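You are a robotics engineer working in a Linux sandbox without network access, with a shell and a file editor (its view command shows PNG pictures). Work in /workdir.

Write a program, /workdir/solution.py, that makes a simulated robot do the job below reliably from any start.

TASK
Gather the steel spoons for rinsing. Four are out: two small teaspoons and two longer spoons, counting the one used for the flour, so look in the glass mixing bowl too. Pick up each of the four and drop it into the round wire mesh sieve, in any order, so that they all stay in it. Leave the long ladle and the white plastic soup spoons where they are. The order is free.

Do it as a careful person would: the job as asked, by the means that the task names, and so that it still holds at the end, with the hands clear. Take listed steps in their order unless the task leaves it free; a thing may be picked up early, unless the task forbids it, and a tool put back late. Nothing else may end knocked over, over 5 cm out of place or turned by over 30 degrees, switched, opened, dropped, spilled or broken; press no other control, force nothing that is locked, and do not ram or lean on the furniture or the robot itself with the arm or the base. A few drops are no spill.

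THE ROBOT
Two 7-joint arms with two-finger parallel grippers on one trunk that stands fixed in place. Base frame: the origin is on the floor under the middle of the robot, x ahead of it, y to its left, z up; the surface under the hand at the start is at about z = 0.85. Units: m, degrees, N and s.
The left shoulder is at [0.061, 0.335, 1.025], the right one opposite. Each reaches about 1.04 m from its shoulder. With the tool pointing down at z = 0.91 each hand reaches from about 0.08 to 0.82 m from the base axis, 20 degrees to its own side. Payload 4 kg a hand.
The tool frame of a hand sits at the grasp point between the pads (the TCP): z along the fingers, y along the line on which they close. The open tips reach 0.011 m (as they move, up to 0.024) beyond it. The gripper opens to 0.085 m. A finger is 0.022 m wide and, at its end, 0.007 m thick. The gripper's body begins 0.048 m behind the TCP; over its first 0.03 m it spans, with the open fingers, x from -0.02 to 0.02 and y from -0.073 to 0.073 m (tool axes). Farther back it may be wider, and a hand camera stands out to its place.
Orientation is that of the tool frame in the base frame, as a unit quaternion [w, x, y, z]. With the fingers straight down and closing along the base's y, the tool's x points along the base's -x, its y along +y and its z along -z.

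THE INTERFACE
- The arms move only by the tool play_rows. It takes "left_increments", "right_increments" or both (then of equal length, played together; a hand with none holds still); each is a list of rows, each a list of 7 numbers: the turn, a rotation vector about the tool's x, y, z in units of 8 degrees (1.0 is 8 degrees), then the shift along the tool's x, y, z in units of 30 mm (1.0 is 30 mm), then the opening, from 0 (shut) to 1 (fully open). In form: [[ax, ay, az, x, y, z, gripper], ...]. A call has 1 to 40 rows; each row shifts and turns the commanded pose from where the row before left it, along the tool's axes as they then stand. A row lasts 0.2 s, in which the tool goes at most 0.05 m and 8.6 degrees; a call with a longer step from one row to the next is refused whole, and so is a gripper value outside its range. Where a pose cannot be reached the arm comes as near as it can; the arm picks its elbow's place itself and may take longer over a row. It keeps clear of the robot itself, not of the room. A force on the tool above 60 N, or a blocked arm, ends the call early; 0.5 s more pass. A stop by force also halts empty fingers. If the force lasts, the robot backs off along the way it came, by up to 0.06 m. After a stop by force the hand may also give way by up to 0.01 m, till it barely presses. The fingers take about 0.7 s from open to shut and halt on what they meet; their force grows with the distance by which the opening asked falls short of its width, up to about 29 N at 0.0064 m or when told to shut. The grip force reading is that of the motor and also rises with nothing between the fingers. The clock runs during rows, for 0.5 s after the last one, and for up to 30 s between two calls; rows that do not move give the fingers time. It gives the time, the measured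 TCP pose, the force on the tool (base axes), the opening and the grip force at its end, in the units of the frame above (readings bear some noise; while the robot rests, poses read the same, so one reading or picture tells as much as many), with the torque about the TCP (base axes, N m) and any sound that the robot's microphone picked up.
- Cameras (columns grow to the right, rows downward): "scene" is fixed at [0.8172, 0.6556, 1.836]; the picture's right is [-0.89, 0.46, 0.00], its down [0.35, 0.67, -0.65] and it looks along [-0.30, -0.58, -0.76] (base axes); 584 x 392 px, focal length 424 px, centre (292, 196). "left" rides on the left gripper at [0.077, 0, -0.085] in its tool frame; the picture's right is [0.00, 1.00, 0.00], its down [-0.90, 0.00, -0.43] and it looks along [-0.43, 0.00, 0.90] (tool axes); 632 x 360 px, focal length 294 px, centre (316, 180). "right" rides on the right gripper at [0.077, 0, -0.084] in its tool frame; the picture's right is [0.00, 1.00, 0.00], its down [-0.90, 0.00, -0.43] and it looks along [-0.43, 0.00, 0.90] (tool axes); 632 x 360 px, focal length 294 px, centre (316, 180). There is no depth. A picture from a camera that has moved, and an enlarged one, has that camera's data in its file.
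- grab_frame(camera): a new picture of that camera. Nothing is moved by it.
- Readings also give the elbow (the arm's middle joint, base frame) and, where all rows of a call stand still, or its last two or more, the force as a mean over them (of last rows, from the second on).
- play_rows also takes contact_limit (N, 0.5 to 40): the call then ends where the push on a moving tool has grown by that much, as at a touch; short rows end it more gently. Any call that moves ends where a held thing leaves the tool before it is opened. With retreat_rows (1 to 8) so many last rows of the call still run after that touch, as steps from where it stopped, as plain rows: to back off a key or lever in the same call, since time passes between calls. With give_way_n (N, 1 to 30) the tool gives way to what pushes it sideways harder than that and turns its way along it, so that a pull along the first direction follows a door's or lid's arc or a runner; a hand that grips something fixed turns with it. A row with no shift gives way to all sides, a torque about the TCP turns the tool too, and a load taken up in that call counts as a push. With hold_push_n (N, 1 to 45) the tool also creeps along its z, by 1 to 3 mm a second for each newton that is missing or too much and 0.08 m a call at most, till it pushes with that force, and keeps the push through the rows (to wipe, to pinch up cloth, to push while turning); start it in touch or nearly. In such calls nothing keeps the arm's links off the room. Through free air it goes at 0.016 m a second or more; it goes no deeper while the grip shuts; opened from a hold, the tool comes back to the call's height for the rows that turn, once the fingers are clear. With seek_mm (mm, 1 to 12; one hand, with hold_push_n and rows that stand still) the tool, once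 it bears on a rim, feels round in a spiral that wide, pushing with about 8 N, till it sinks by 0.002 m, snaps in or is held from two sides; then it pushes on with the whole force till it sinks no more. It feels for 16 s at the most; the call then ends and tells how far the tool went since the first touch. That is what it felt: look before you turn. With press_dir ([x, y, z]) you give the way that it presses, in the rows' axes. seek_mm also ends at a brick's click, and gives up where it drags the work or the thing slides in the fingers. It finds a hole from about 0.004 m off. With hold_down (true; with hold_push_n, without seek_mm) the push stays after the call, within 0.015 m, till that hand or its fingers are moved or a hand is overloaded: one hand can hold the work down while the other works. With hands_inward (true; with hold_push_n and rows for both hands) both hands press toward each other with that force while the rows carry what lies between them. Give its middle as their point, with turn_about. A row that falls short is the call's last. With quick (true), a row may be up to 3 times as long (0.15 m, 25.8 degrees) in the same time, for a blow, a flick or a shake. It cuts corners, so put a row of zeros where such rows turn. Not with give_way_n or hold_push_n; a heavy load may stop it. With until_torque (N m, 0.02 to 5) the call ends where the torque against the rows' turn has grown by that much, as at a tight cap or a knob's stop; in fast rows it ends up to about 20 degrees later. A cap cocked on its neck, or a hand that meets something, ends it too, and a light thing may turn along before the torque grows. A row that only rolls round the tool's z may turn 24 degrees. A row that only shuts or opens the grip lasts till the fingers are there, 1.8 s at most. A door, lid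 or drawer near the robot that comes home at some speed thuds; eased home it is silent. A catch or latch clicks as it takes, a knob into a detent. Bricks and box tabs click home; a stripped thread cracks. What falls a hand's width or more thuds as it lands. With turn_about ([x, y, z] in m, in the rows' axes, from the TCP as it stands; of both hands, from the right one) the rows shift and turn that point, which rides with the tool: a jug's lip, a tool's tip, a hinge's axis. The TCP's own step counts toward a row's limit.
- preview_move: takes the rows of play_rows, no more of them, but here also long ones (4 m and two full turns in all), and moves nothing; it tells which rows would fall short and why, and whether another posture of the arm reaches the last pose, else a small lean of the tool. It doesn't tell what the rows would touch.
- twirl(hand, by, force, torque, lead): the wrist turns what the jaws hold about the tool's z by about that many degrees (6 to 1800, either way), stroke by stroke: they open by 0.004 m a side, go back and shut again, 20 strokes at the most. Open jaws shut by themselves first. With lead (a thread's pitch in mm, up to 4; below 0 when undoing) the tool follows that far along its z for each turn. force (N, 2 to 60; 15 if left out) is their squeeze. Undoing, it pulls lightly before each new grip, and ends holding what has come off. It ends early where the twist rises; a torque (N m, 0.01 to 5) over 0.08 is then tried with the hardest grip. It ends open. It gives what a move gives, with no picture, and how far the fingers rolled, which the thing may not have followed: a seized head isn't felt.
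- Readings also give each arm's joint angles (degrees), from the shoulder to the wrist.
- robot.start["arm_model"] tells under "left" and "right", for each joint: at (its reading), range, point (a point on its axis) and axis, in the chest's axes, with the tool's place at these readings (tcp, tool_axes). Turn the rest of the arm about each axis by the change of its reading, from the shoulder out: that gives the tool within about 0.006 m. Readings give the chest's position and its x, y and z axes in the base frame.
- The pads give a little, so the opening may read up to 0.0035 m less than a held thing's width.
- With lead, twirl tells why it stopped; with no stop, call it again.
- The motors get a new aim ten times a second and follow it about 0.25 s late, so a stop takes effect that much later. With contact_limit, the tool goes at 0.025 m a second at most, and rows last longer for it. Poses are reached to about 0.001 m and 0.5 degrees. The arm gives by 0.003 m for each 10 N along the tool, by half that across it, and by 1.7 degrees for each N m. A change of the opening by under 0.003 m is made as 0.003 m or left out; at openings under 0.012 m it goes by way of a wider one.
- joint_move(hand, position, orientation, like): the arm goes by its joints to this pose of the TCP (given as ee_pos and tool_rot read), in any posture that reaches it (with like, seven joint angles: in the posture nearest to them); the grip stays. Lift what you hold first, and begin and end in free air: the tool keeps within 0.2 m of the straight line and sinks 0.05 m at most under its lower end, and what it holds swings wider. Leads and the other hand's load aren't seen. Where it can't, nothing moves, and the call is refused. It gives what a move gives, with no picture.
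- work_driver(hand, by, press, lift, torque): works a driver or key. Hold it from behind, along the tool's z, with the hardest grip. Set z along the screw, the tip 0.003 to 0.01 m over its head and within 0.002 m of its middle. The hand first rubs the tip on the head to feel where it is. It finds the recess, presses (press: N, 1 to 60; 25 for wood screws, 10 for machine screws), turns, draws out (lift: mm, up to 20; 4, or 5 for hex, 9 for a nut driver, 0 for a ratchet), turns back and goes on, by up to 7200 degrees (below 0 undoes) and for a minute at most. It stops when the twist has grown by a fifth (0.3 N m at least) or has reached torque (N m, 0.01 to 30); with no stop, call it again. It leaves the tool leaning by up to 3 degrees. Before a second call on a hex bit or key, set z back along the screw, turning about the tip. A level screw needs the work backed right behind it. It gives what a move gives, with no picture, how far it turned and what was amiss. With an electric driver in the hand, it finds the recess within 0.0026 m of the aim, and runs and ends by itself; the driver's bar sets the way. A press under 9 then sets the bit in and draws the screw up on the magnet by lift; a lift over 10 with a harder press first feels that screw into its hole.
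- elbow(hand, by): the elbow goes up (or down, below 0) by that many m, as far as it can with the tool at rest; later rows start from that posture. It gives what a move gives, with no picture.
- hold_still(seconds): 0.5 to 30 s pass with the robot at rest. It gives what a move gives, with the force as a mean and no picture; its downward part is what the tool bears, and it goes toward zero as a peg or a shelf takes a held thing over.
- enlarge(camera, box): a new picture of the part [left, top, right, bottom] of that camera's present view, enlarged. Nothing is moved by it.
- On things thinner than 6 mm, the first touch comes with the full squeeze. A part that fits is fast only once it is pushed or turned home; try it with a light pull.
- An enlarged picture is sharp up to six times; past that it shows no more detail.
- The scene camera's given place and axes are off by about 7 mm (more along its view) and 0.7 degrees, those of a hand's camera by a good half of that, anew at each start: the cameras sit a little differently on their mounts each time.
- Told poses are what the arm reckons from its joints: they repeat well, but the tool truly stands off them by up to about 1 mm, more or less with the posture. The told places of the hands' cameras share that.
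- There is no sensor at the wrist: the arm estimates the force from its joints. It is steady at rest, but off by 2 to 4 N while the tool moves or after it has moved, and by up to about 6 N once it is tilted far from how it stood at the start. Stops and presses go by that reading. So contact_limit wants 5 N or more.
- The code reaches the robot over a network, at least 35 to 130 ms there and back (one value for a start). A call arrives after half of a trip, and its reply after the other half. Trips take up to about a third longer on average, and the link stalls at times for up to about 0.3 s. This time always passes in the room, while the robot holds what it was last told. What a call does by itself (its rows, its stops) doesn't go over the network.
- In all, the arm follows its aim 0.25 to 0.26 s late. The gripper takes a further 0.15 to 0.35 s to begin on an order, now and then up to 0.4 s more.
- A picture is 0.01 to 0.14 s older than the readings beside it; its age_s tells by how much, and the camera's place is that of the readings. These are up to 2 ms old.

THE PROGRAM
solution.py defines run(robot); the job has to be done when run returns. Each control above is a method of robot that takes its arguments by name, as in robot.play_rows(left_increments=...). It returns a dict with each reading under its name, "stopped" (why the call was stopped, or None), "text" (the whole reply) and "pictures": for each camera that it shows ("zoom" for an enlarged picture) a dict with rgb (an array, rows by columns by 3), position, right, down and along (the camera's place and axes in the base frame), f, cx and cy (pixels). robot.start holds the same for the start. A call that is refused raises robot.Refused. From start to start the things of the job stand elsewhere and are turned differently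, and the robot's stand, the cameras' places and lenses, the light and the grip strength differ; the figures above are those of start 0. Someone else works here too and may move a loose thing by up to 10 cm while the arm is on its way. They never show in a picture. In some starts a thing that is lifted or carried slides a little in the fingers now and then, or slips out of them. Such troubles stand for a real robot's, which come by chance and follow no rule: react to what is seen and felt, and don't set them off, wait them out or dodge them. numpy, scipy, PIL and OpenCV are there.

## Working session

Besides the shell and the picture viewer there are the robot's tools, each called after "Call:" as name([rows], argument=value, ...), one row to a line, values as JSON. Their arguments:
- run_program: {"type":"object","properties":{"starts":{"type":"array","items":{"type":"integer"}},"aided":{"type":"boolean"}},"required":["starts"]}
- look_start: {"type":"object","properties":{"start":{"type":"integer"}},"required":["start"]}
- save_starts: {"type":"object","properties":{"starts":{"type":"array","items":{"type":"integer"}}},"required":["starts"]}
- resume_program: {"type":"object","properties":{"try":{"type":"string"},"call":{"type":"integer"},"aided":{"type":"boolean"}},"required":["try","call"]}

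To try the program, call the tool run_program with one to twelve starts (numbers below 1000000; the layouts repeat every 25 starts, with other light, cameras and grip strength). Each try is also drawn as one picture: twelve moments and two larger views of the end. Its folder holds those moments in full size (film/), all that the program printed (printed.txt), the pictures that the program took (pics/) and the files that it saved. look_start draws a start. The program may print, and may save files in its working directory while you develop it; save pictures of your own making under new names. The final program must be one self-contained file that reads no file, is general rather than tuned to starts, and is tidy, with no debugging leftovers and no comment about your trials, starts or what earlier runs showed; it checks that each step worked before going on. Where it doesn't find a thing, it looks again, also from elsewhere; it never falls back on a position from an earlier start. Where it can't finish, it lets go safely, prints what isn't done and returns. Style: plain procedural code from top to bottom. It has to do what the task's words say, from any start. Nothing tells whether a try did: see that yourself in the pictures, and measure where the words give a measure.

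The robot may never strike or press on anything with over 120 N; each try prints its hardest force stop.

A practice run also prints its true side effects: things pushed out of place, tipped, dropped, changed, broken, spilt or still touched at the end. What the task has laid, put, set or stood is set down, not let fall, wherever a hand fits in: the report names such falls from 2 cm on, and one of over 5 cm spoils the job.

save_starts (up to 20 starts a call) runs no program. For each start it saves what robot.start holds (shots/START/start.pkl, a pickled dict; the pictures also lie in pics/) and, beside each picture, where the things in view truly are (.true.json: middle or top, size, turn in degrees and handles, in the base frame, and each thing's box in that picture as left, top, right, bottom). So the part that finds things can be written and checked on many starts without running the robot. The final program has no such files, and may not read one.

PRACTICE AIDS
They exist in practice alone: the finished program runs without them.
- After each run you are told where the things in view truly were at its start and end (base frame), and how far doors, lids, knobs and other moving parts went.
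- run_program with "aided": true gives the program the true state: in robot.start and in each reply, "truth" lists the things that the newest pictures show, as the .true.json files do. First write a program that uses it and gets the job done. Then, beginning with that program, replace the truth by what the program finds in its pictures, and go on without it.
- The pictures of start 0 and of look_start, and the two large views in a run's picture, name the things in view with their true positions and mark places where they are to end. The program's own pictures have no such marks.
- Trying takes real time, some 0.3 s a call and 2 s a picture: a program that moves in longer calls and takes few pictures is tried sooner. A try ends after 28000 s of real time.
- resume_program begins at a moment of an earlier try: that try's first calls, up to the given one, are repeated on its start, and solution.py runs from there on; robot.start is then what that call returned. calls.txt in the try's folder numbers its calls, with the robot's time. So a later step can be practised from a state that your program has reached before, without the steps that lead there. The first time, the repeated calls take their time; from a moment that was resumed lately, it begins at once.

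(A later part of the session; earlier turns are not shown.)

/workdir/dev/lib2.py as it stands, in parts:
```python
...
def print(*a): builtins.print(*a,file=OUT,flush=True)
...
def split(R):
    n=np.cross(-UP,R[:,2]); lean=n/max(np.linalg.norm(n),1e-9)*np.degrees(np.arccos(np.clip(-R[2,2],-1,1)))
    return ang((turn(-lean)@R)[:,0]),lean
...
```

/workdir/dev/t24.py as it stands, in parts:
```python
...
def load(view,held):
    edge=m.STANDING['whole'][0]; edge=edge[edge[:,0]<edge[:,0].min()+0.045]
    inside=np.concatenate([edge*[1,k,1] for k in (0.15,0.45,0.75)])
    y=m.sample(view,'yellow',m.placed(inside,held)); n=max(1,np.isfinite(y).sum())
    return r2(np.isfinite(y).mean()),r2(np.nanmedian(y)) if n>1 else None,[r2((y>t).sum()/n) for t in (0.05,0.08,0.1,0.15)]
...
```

View /workdir/out/a.png

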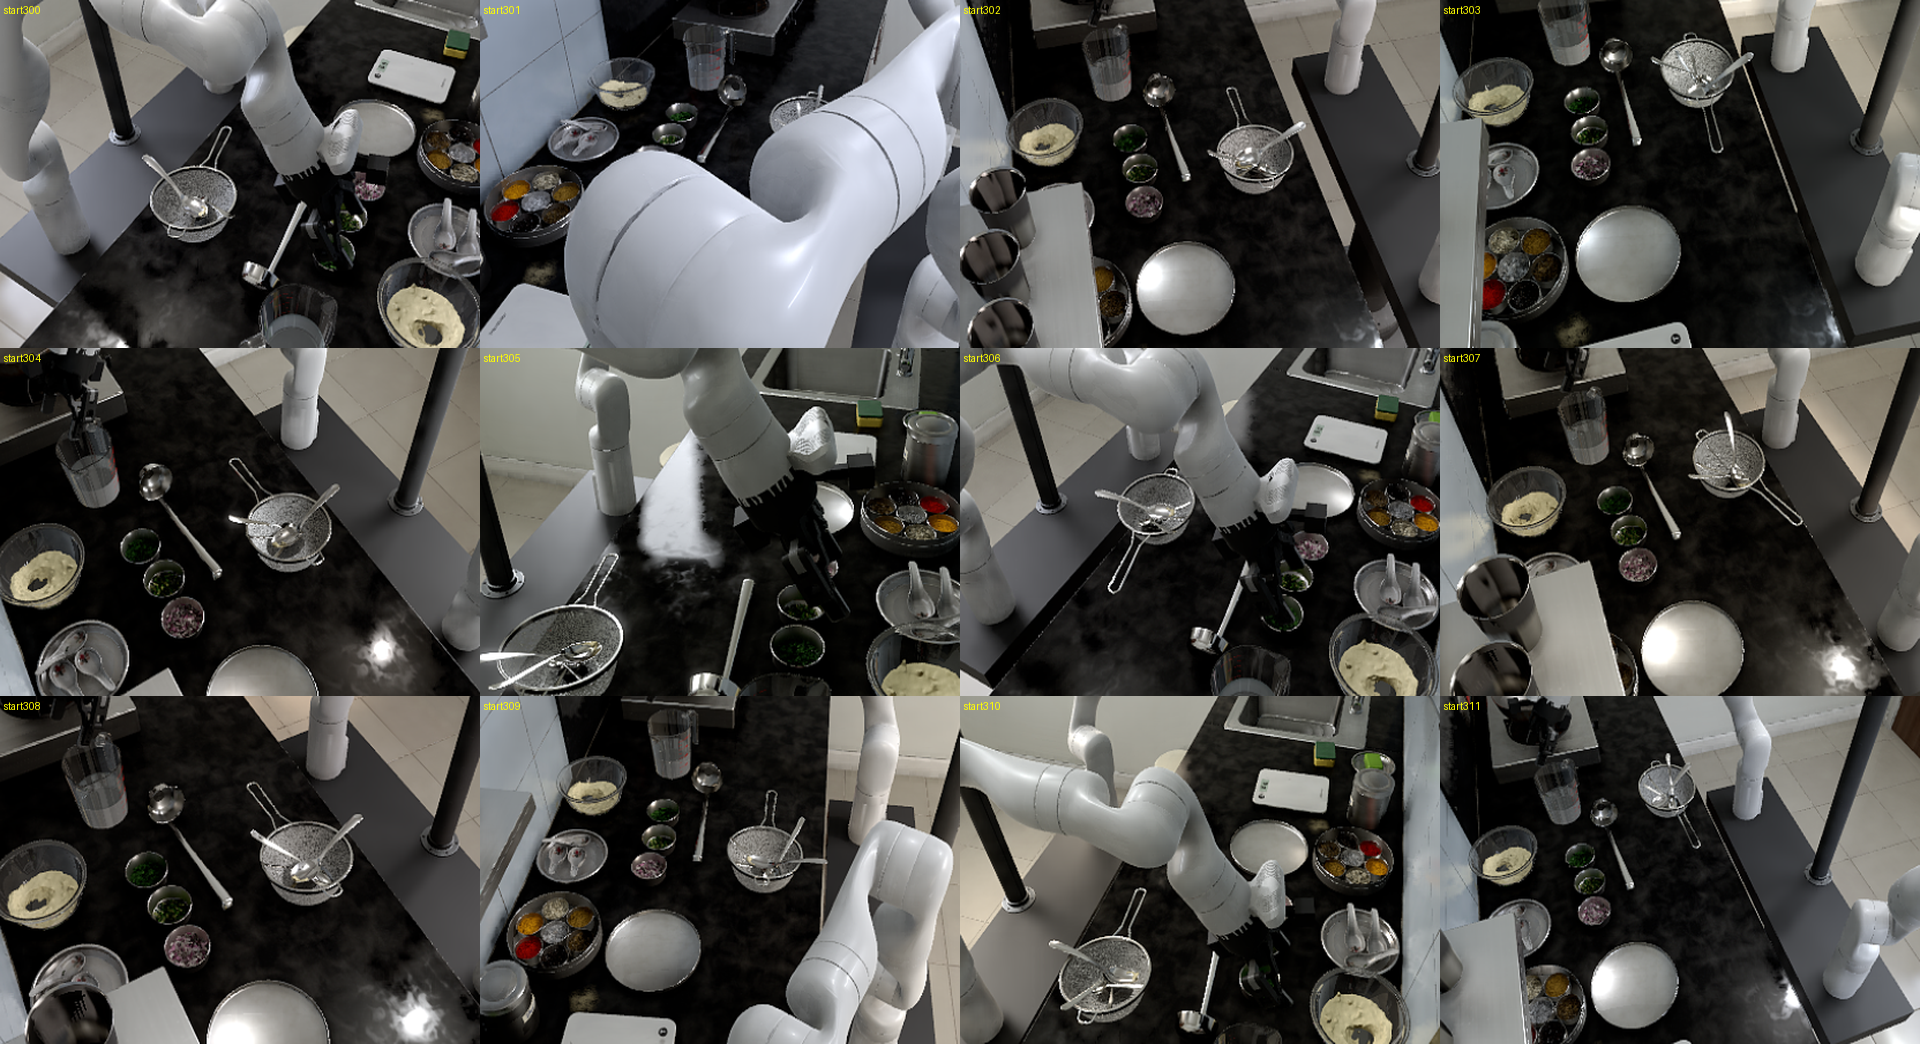

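```bash
cd /workdir; cat > dev/seq.py <<'E'
import sys, glob, json, os, numpy as np
for d in sorted(glob.glob(f'/workdir/runs/{sys.argv[1]}_*')):
    calls=[l.split() for l in open(d+'/calls.txt')]
    pics=sorted(glob.glob(d+'/pics/*.json'))
    pics=[p for p in pics if not os.path.basename(p).startswith('000')]
    it=iter(pics); out=[]
    ngrab=sum(c[3]=='grab_frame' for c in calls)
    seq=[]
    for c in calls:
        if c[3]=='grab_frame':
            p=next(it); j=json.load(open(p))
            # tool position from the camera's place
            r,dn,al=(np.array(j[k]) for k in('right','down','along'))
            x=-0.9*dn-0.43*al; z=-0.43*dn+0.9*al
            tcp=np.array(j['position'])-0.077*x+0.085*z
            seq.append((c[0],'G',os.path.basename(p)[:5],tcp))
        elif c[3]=='play_rows': seq.append((c[0],'p',None,None))
        elif c[3]=='joint_move': seq.append((c[0],'J',None,None))
    # segments between joint moves that go low
    segs=[[]]
    for s in seq:
        if s[1]=='J': segs.append([])
        else: segs[-1].append(s)
    print(d[-8:],ngrab,len(pics))
    for sg in segs:
        G=[s for s in sg if s[1]=='G']
        if len(G)>1 or (G and G[0][3][2]<1.05):
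            print('  ',sg[0][0],' '.join('p' if s[1]=='p' else f"[{s[2]} {s[3][0]:.2f},{s[3][1]:.2f},{s[3][2]-.85:.2f}]" for s in sg if s[1]!='x').replace('p p p p','4p').replace('p p p','3p').replace('p p','2p'))
E
python3 dev/seq.py 042
```

```text
start300 58 58
   26 [035_l 0.55,0.07,0.23] 2p [040_l 0.57,0.11,0.13] p [043_l 0.57,0.11,0.06] 2p
   39 p [051_l 0.55,0.15,0.23] 2p [056_l 0.50,0.10,0.12] p [059_l 0.50,0.10,0.06] 3p [066_l 0.50,0.10,0.08] p [069_l 0.50,0.10,0.18] p [073_l 0.35,-0.18,0.21] p [076_l 0.36,-0.21,0.16] p [079_l 0.37,-0.21,0.09] 2p
   70 p [086_l 0.33,0.23,0.23] 2p [090_l 0.31,0.18,0.13] p [094_l 0.31,0.18,0.06] 3p [100_l 0.37,0.18,0.08] p [104_l 0.42,0.18,0.18] p [107_l 0.36,-0.19,0.22] p [110_l 0.35,-0.22,0.17] p [113_l 0.35,-0.23,0.10] 2p
   101 p [121_l 0.37,0.40,0.23] 2p [125_l 0.41,0.39,0.13] p [128_l 0.41,0.39,0.06] 3p [135_l 0.42,0.39,0.08] p [138_l 0.42,0.39,0.18] p [141_l 0.36,-0.20,0.23] p [145_l 0.39,-0.21,0.18] p [148_l 0.40,-0.21,0.11] 2p
   135 [157_r 0.72,-0.27,0.29] 2p [162_r 0.73,-0.26,0.21] p [165_r 0.75,-0.25,0.14] 3p [171_r 0.75,-0.25,0.17] p [174_r 0.75,-0.25,0.24] p [178_r 0.29,-0.19,0.26] p [181_r 0.26,-0.19,0.21] p [184_r 0.25,-0.19,0.14] 2p
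start301 55 55
   26 [035_l 0.60,0.07,0.23] 2p [040_l 0.62,0.11,0.13] p [043_l 0.62,0.11,0.06] 3p [050_l 0.62,0.11,0.08] p [053_l 0.62,0.11,0.18] p [057_l 0.36,-0.14,0.22] p [060_l 0.38,-0.16,0.17] p [063_l 0.38,-0.17,0.10] 2p
   56 p [070_l 0.40,0.13,0.23] 2p [075_l 0.38,0.18,0.12] p [078_l 0.39,0.17,0.05] 3p [084_l 0.42,0.18,0.08] p [088_l 0.42,0.18,0.18] p [091_l 0.36,-0.15,0.22] p [094_l 0.39,-0.15,0.17] p [098_l 0.40,-0.16,0.10] 2p
   87 p [105_l 0.37,0.43,0.23] 2p [109_l 0.37,0.39,0.13] p [113_l 0.37,0.39,0.06] 3p [119_l 0.37,0.39,0.08] p [122_l 0.37,0.39,0.18] p [126_l 0.37,-0.16,0.23] p [129_l 0.36,-0.19,0.18] p [132_l 0.36,-0.20,0.12] 2p
   121 [141_r 0.78,-0.27,0.29] 2p [146_r 0.78,-0.26,0.21] p [149_r 0.80,-0.25,0.14] 3p [155_r 0.80,-0.25,0.17] 4p 43p [178_r 0.75,-0.24,0.23] p [181_r 0.31,-0.17,0.26] p [184_r 0.27,-0.18,0.21] p [187_r 0.26,-0.18,0.14] 2p
start302 81 81
   26 [035_l 0.60,0.07,0.23] 2p [040_l 0.61,0.10,0.13] p [043_l 0.62,0.10,0.06] 3p [050_l 0.62,0.10,0.08] p [053_l 0.62,0.10,0.18] p [057_l 0.41,0.01,0.22] p [060_l 0.44,0.01,0.17] p [063_l 0.46,0.01,0.10] 2p
   56 p [070_l 0.42,0.13,0.23] 2p [075_l 0.49,0.17,0.12] p [078_l 0.46,0.17,0.06] 4p
   80 2p [100_l 0.35,0.16,0.12] p [103_l 0.39,0.17,0.05] 4p
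   95 p [114_l 0.42,0.13,0.23] 2p [119_l 0.35,0.16,0.12] p [122_l 0.37,0.16,0.06] 3p [128_l 0.38,0.16,0.08] p [131_l 0.42,0.16,0.18] p [135_l 0.43,0.01,0.23] p [138_l 0.45,0.03,0.18] p [141_l 0.46,0.03,0.11] 2p
   126 p [148_l 0.43,0.40,0.23] 2p [152_l 0.44,0.36,0.13] p [155_l 0.44,0.36,0.06] 3p [162_l 0.44,0.36,0.08] p [165_l 0.44,0.36,0.18] 2p
   155 [178_r 0.78,-0.28,0.29] 2p [182_r 0.78,-0.26,0.21] p [186_r 0.80,-0.25,0.15] 3p [192_r 0.80,-0.25,0.17] p [195_r 0.80,-0.25,0.23] p [198_r 0.36,-0.00,0.26] p [202_r 0.33,-0.01,0.21] p [205_r 0.32,-0.02,0.14] 2p
   209 [237_l 0.50,0.17,0.23] 2p [241_l 0.45,0.19,0.13] p [244_l 0.46,0.20,0.06] 4p [253_l 0.44,0.22,0.08] p [256_l 0.44,0.22,0.18] p [259_l 0.42,0.01,0.23] p [262_l 0.45,0.02,0.18] p [265_l 0.46,0.02,0.11] 2p
start303 55 55
   26 [035_l 0.55,0.07,0.23] 2p [040_l 0.57,0.11,0.13] p [043_l 0.57,0.11,0.06] 3p [050_l 0.57,0.11,0.08] p [053_l 0.57,0.11,0.18] p [057_l 0.36,-0.13,0.22] p [060_l 0.38,-0.16,0.16] p [063_l 0.38,-0.17,0.10] 2p
   56 p [070_l 0.30,0.29,0.23] 2p [075_l 0.34,0.31,0.13] p [078_l 0.34,0.31,0.06] 3p [084_l 0.40,0.31,0.08] p [088_l 0.42,0.31,0.18] p [092_l 0.37,-0.13,0.22] p [095_l 0.37,-0.16,0.17] p [098_l 0.36,-0.17,0.10] 2p
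   87 p [105_l 0.33,0.45,0.23] 2p [109_l 0.34,0.50,0.13] p [112_l 0.34,0.49,0.06] 3p [119_l 0.34,0.49,0.08] p [122_l 0.34,0.49,0.18] p [126_l 0.38,-0.15,0.23] p [129_l 0.40,-0.15,0.18] p [132_l 0.41,-0.16,0.11] 2p
   121 [141_r 0.72,-0.27,0.29] 2p [146_r 0.73,-0.25,0.21] p [149_r 0.75,-0.25,0.14] 3p [155_r 0.75,-0.25,0.17] p [158_r 0.75,-0.25,0.24] p [161_r 0.30,-0.15,0.26] p [165_r 0.27,-0.14,0.21] p [168_r 0.26,-0.15,0.14] 2p
start304 58 58
   26 [035_l 0.50,0.07,0.23] 2p [040_l 0.52,0.11,0.13] p [043_l 0.52,0.11,0.06] 3p [050_l 0.52,0.11,0.08] p [053_l 0.52,0.11,0.18] p [057_l 0.31,0.01,0.22] p [060_l 0.34,0.01,0.17] p [063_l 0.35,0.01,0.10] 2p
   56 p [070_l 0.21,0.34,0.23] 2p [075_l 0.25,0.38,0.13] p [078_l 0.24,0.38,0.06] 3p [085_l 0.30,0.38,0.08] p [088_l 0.36,0.38,0.20] p [091_l 0.31,0.00,0.23] p [095_l 0.34,0.02,0.18] p [098_l 0.34,0.03,0.11] 2p
   87 p [105_l 0.34,0.27,0.23] 2p [109_l 0.32,0.23,0.13] p [113_l 0.31,0.23,0.06] 4p
   104 p [124_l 0.34,0.19,0.23] 2p [128_l 0.32,0.23,0.13] p [131_l 0.33,0.23,0.06] 4p [140_l 0.33,0.26,0.09] p [143_l 0.33,0.26,0.18] p [147_l 0.33,0.01,0.23] p [150_l 0.35,-0.01,0.18] p [153_l 0.35,-0.02,0.11] 2p
   140 [162_r 0.67,-0.27,0.29] 2p [167_r 0.68,-0.25,0.21] p [170_r 0.70,-0.25,0.14] 3p [176_r 0.70,-0.25,0.17] p [179_r 0.70,-0.25,0.24] p [183_r 0.26,0.00,0.26] p [186_r 0.23,0.00,0.21] p [189_r 0.21,-0.00,0.14] 2p
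start305 72 72
   26 [035_l 0.40,0.17,0.23] 2p [040_l 0.36,0.19,0.12] p [043_l 0.36,0.19,0.06] 3p [050_l 0.42,0.19,0.08] p [053_l 0.42,0.19,0.18] p [057_l 0.27,-0.26,0.21] p [060_l 0.28,-0.29,0.16] p [063_l 0.29,-0.30,0.10] 2p
   56 p [071_l 0.34,0.17,0.23] 2p [075_l 0.30,0.17,0.12] p [079_l 0.30,0.18,0.06] 3p [085_l 0.36,0.19,0.08] p [088_l 0.42,0.19,0.18] p [092_l 0.27,-0.27,0.22] p [095_l 0.29,-0.28,0.17] p [098_l 0.30,-0.29,0.10] p
   88 [105_l 0.18,-0.29,0.35] p [109_l 0.26,-0.27,0.22] p [112_l 0.28,-0.28,0.19] p [115_l 0.29,-0.28,0.12] 2p
   105 [124_r 0.66,-0.28,0.29] 2p [129_r 0.68,-0.26,0.21] p [132_r 0.70,-0.25,0.14] 3p [138_r 0.70,-0.25,0.17] p [142_r 0.70,-0.25,0.24] p [145_r 0.22,-0.33,0.26] p [148_r 0.20,-0.35,0.21] p [151_r 0.20,-0.36,0.14] 2p
   160 [187_l 0.25,0.45,0.23] 2p [191_l 0.23,0.43,0.13] p [195_l 0.24,0.41,0.06] 4p [203_l 0.31,0.38,0.09] p [206_l 0.37,0.38,0.18] p [210_l 0.27,-0.28,0.23] p [213_l 0.27,-0.31,0.18] p [216_l 0.27,-0.32,0.11] 2p
start306 58 58
   26 [035_l 0.60,0.07,0.23] 2p [040_l 0.60,0.10,0.13] p [043_l 0.61,0.11,0.06] 2p
   39 p [051_l 0.60,0.15,0.23] 2p [056_l 0.56,0.10,0.13] p [059_l 0.56,0.10,0.06] 3p [066_l 0.56,0.10,0.08] p [069_l 0.56,0.10,0.18] p [073_l 0.33,-0.03,0.21] p [076_l 0.36,-0.03,0.16] p [079_l 0.37,-0.03,0.10] 2p
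   70 p [086_l 0.29,0.33,0.23] 2p [090_l 0.34,0.32,0.12] p [094_l 0.34,0.32,0.06] 3p [100_l 0.40,0.32,0.08] p [103_l 0.42,0.32,0.18] p [107_l 0.33,-0.04,0.22] p [110_l 0.36,-0.02,0.17] p [113_l 0.37,-0.02,0.10] 2p
   101 p [120_l 0.40,0.43,0.23] 2p [124_l 0.42,0.47,0.13] p [128_l 0.41,0.47,0.06] 3p [134_l 0.42,0.47,0.08] p [137_l 0.42,0.47,0.18] p [141_l 0.35,-0.04,0.23] p [144_l 0.37,-0.06,0.18] p [147_l 0.38,-0.07,0.12] 2p
   135 [156_r 0.78,-0.28,0.29] 2p [161_r 0.78,-0.26,0.21] p [164_r 0.80,-0.25,0.14] 3p [170_r 0.80,-0.25,0.16] p [173_r 0.80,-0.25,0.24] p [177_r 0.28,-0.05,0.26] p [180_r 0.25,-0.06,0.21] p [183_r 0.24,-0.06,0.14] 2p
start307 76 76
   21 [027_r 0.42,-0.28,0.23] p [032_r 0.18,-0.31,0.23]
   27 [037_l 0.50,0.07,0.23] 2p [042_l 0.52,0.11,0.13] p [045_l 0.52,0.11,0.06] 3p [052_l 0.52,0.11,0.08] p [055_l 0.52,0.11,0.18] p [059_l 0.30,-0.12,0.22] p [062_l 0.32,-0.14,0.17] p [065_l 0.32,-0.15,0.10] 2p
   57 p [072_l 0.32,0.20,0.23] 2p [077_l 0.33,0.16,0.12] p [080_l 0.31,0.16,0.06] 3p [086_l 0.37,0.16,0.08] p [090_l 0.42,0.16,0.18] p [093_l 0.30,-0.12,0.22] p [096_l 0.33,-0.13,0.17] p [099_l 0.34,-0.14,0.10] 2p
   88 p [106_l 0.24,0.45,0.23] 2p [111_l 0.28,0.43,0.13] p [114_l 0.28,0.43,0.06] 3p [120_l 0.34,0.43,0.08] 2p
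   114 [134_r 0.67,-0.28,0.29] 2p [139_r 0.68,-0.26,0.21] p [142_r 0.70,-0.25,0.14] 4p
   133 [155_r 0.65,-0.28,0.29] 2p [159_r 0.68,-0.24,0.20] p [162_r 0.70,-0.23,0.14] 3p [169_r 0.70,-0.23,0.16] p [172_r 0.70,-0.23,0.22] p [175_r 0.28,-0.20,0.27] p [179_r 0.28,-0.22,0.22] p [182_r 0.27,-0.23,0.16] 2p
   187 [215_l 0.42,0.54,0.23] 2p [219_l 0.38,0.53,0.13] p [222_l 0.38,0.52,0.06] 4p [231_l 0.42,0.57,0.08] p [234_l 0.42,0.57,0.18] p [237_l 0.31,-0.13,0.24] p [240_l 0.34,-0.12,0.18] p [243_l 0.34,-0.11,0.12] 2p
start308 59 59
   26 [036_l 0.50,0.07,0.23] 2p [041_l 0.51,0.10,0.13] p [044_l 0.52,0.11,0.06] 3p [051_l 0.52,0.11,0.08] p [054_l 0.52,0.11,0.18] p [058_l 0.31,0.02,0.22] p [061_l 0.34,0.01,0.17] p [064_l 0.35,0.01,0.11] 2p
   56 p [072_l 0.31,0.13,0.23] 2p [077_l 0.39,0.17,0.12] p [080_l 0.37,0.17,0.06] 3p [086_l 0.36,0.17,0.08] 2p
   76 p [094_l 0.31,0.21,0.23] 2p [099_l 0.34,0.20,0.13] p [102_l 0.34,0.19,0.06] 3p [108_l 0.34,0.19,0.08] p [112_l 0.34,0.19,0.18] p [116_l 0.31,-0.00,0.21] p [119_l 0.33,0.02,0.16] p [122_l 0.34,0.02,0.10] 2p
   107 p [129_l 0.25,0.35,0.23] 2p [133_l 0.23,0.39,0.13] p [136_l 0.22,0.39,0.06] 3p [143_l 0.28,0.39,0.08] p [146_l 0.34,0.39,0.18] p [149_l 0.33,0.01,0.23] p [152_l 0.35,-0.01,0.18] p [156_l 0.36,-0.02,0.12] 2p
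   141 [165_r 0.67,-0.28,0.29] 2p [169_r 0.68,-0.26,0.21] p [172_r 0.70,-0.25,0.14] 3p [179_r 0.70,-0.25,0.17] p [182_r 0.70,-0.25,0.23] p [185_r 0.26,0.01,0.26] p [188_r 0.23,0.00,0.21] p [191_r 0.22,-0.00,0.14] 2p
start309 58 58
   26 [035_l 0.50,0.02,0.23] 2p [040_l 0.52,0.06,0.12] p [043_l 0.52,0.06,0.05] 2p
   39 p [051_l 0.51,0.10,0.23] 2p [056_l 0.45,0.06,0.13] p [059_l 0.44,0.06,0.06] 3p [066_l 0.44,0.06,0.08] p [069_l 0.44,0.06,0.18] p [073_l 0.30,-0.03,0.21] p [076_l 0.33,-0.04,0.16] p [079_l 0.34,-0.04,0.10] 2p
   70 p [086_l 0.31,0.08,0.23] 2p [091_l 0.37,0.13,0.12] p [094_l 0.35,0.12,0.06] 3p [100_l 0.35,0.12,0.08] p [103_l 0.34,0.12,0.18] p [107_l 0.32,-0.04,0.22] p [110_l 0.35,-0.03,0.17] p [113_l 0.35,-0.02,0.11] 2p
   101 p [120_l 0.32,0.30,0.23] 2p [124_l 0.29,0.33,0.13] p [127_l 0.29,0.33,0.06] 3p [134_l 0.35,0.33,0.08] p [137_l 0.41,0.33,0.18] p [140_l 0.33,-0.04,0.24] p [143_l 0.31,-0.06,0.19] p [146_l 0.30,-0.06,0.12] 2p
   135 [156_r 0.66,-0.32,0.29] 2p [160_r 0.68,-0.31,0.21] p [163_r 0.70,-0.30,0.14] 3p [170_r 0.70,-0.30,0.17] p [173_r 0.70,-0.30,0.23] p [176_r 0.26,-0.02,0.26] p [179_r 0.22,-0.02,0.21] p [182_r 0.21,-0.01,0.14] 2p
start310 60 60
   26 [035_l 0.55,0.07,0.23] 2p [040_l 0.57,0.11,0.13] p [043_l 0.57,0.11,0.06] 3p [050_l 0.57,0.11,0.08] p [053_l 0.57,0.11,0.18] p [057_l 0.35,-0.22,0.22] p [060_l 0.37,-0.25,0.17] p [063_l 0.37,-0.26,0.10] 2p
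   56 p [070_l 0.26,0.12,0.23] 2p [075_l 0.29,0.16,0.12] p [078_l 0.29,0.16,0.05] 3p [084_l 0.35,0.16,0.08] p [088_l 0.41,0.16,0.18] p [091_l 0.35,-0.23,0.22] p [095_l 0.38,-0.24,0.17] p [098_l 0.39,-0.25,0.10] 2p
   87 p [105_l 0.30,0.44,0.23] 2p [109_l 0.27,0.48,0.13] p [112_l 0.27,0.49,0.06] 3p [119_l 0.33,0.49,0.09] p [122_l 0.39,0.49,0.18] p [126_l 0.36,-0.23,0.22] p [129_l 0.36,-0.26,0.17] p [132_l 0.35,-0.27,0.11] 2p
   121 [141_r 0.72,-0.28,0.29] 2p [146_r 0.73,-0.26,0.21] p [149_r 0.75,-0.25,0.14] 3p [155_r 0.75,-0.25,0.16] p [158_r 0.75,-0.25,0.23] p [162_r 0.29,-0.22,0.26] p [165_r 0.25,-0.22,0.21] p [168_r 0.24,-0.21,0.14] p
   152 [174_r 0.37,-0.34,0.35] p [178_r 0.28,-0.22,0.26] p [181_r 0.25,-0.21,0.21] p [184_r 0.24,-0.21,0.14] 2p
start311 58 58
   26 [036_l 0.42,-0.03,0.23] 2p [041_l 0.44,0.01,0.13] p [044_l 0.44,0.01,0.05] 3p [051_l 0.44,0.01,0.08] p [054_l 0.44,0.01,0.18] p [058_l 0.34,-0.31,0.22] p [061_l 0.36,-0.34,0.17] p [064_l 0.36,-0.35,0.10] 2p
   56 p [071_l 0.41,0.18,0.23] 2p [076_l 0.37,0.19,0.12] p [079_l 0.37,0.19,0.05] 4p
   73 p [090_l 0.34,0.16,0.23] 2p [095_l 0.40,0.19,0.12] p [098_l 0.40,0.19,0.06] 3p [105_l 0.42,0.19,0.08] p [108_l 0.42,0.19,0.18] p [111_l 0.33,-0.32,0.21] p [114_l 0.36,-0.33,0.16] p [118_l 0.37,-0.33,0.10] 2p
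   104 p [125_l 0.41,0.48,0.23] 2p [129_l 0.38,0.45,0.13] p [133_l 0.37,0.45,0.06] 3p [139_l 0.42,0.45,0.08] p [142_l 0.42,0.45,0.18] p [146_l 0.35,-0.33,0.23] p [149_l 0.34,-0.36,0.18] p [152_l 0.33,-0.37,0.11] 2p
   138 [161_r 0.71,-0.32,0.29] 2p [166_r 0.73,-0.31,0.21] p [169_r 0.75,-0.30,0.14] 3p [175_r 0.75,-0.30,0.16] 4p 43p [198_r 0.75,-0.26,0.28] p [201_r 0.30,-0.36,0.27] p [204_r 0.27,-0.37,0.22] p [207_r 0.26,-0.38,0.16] 2p
```

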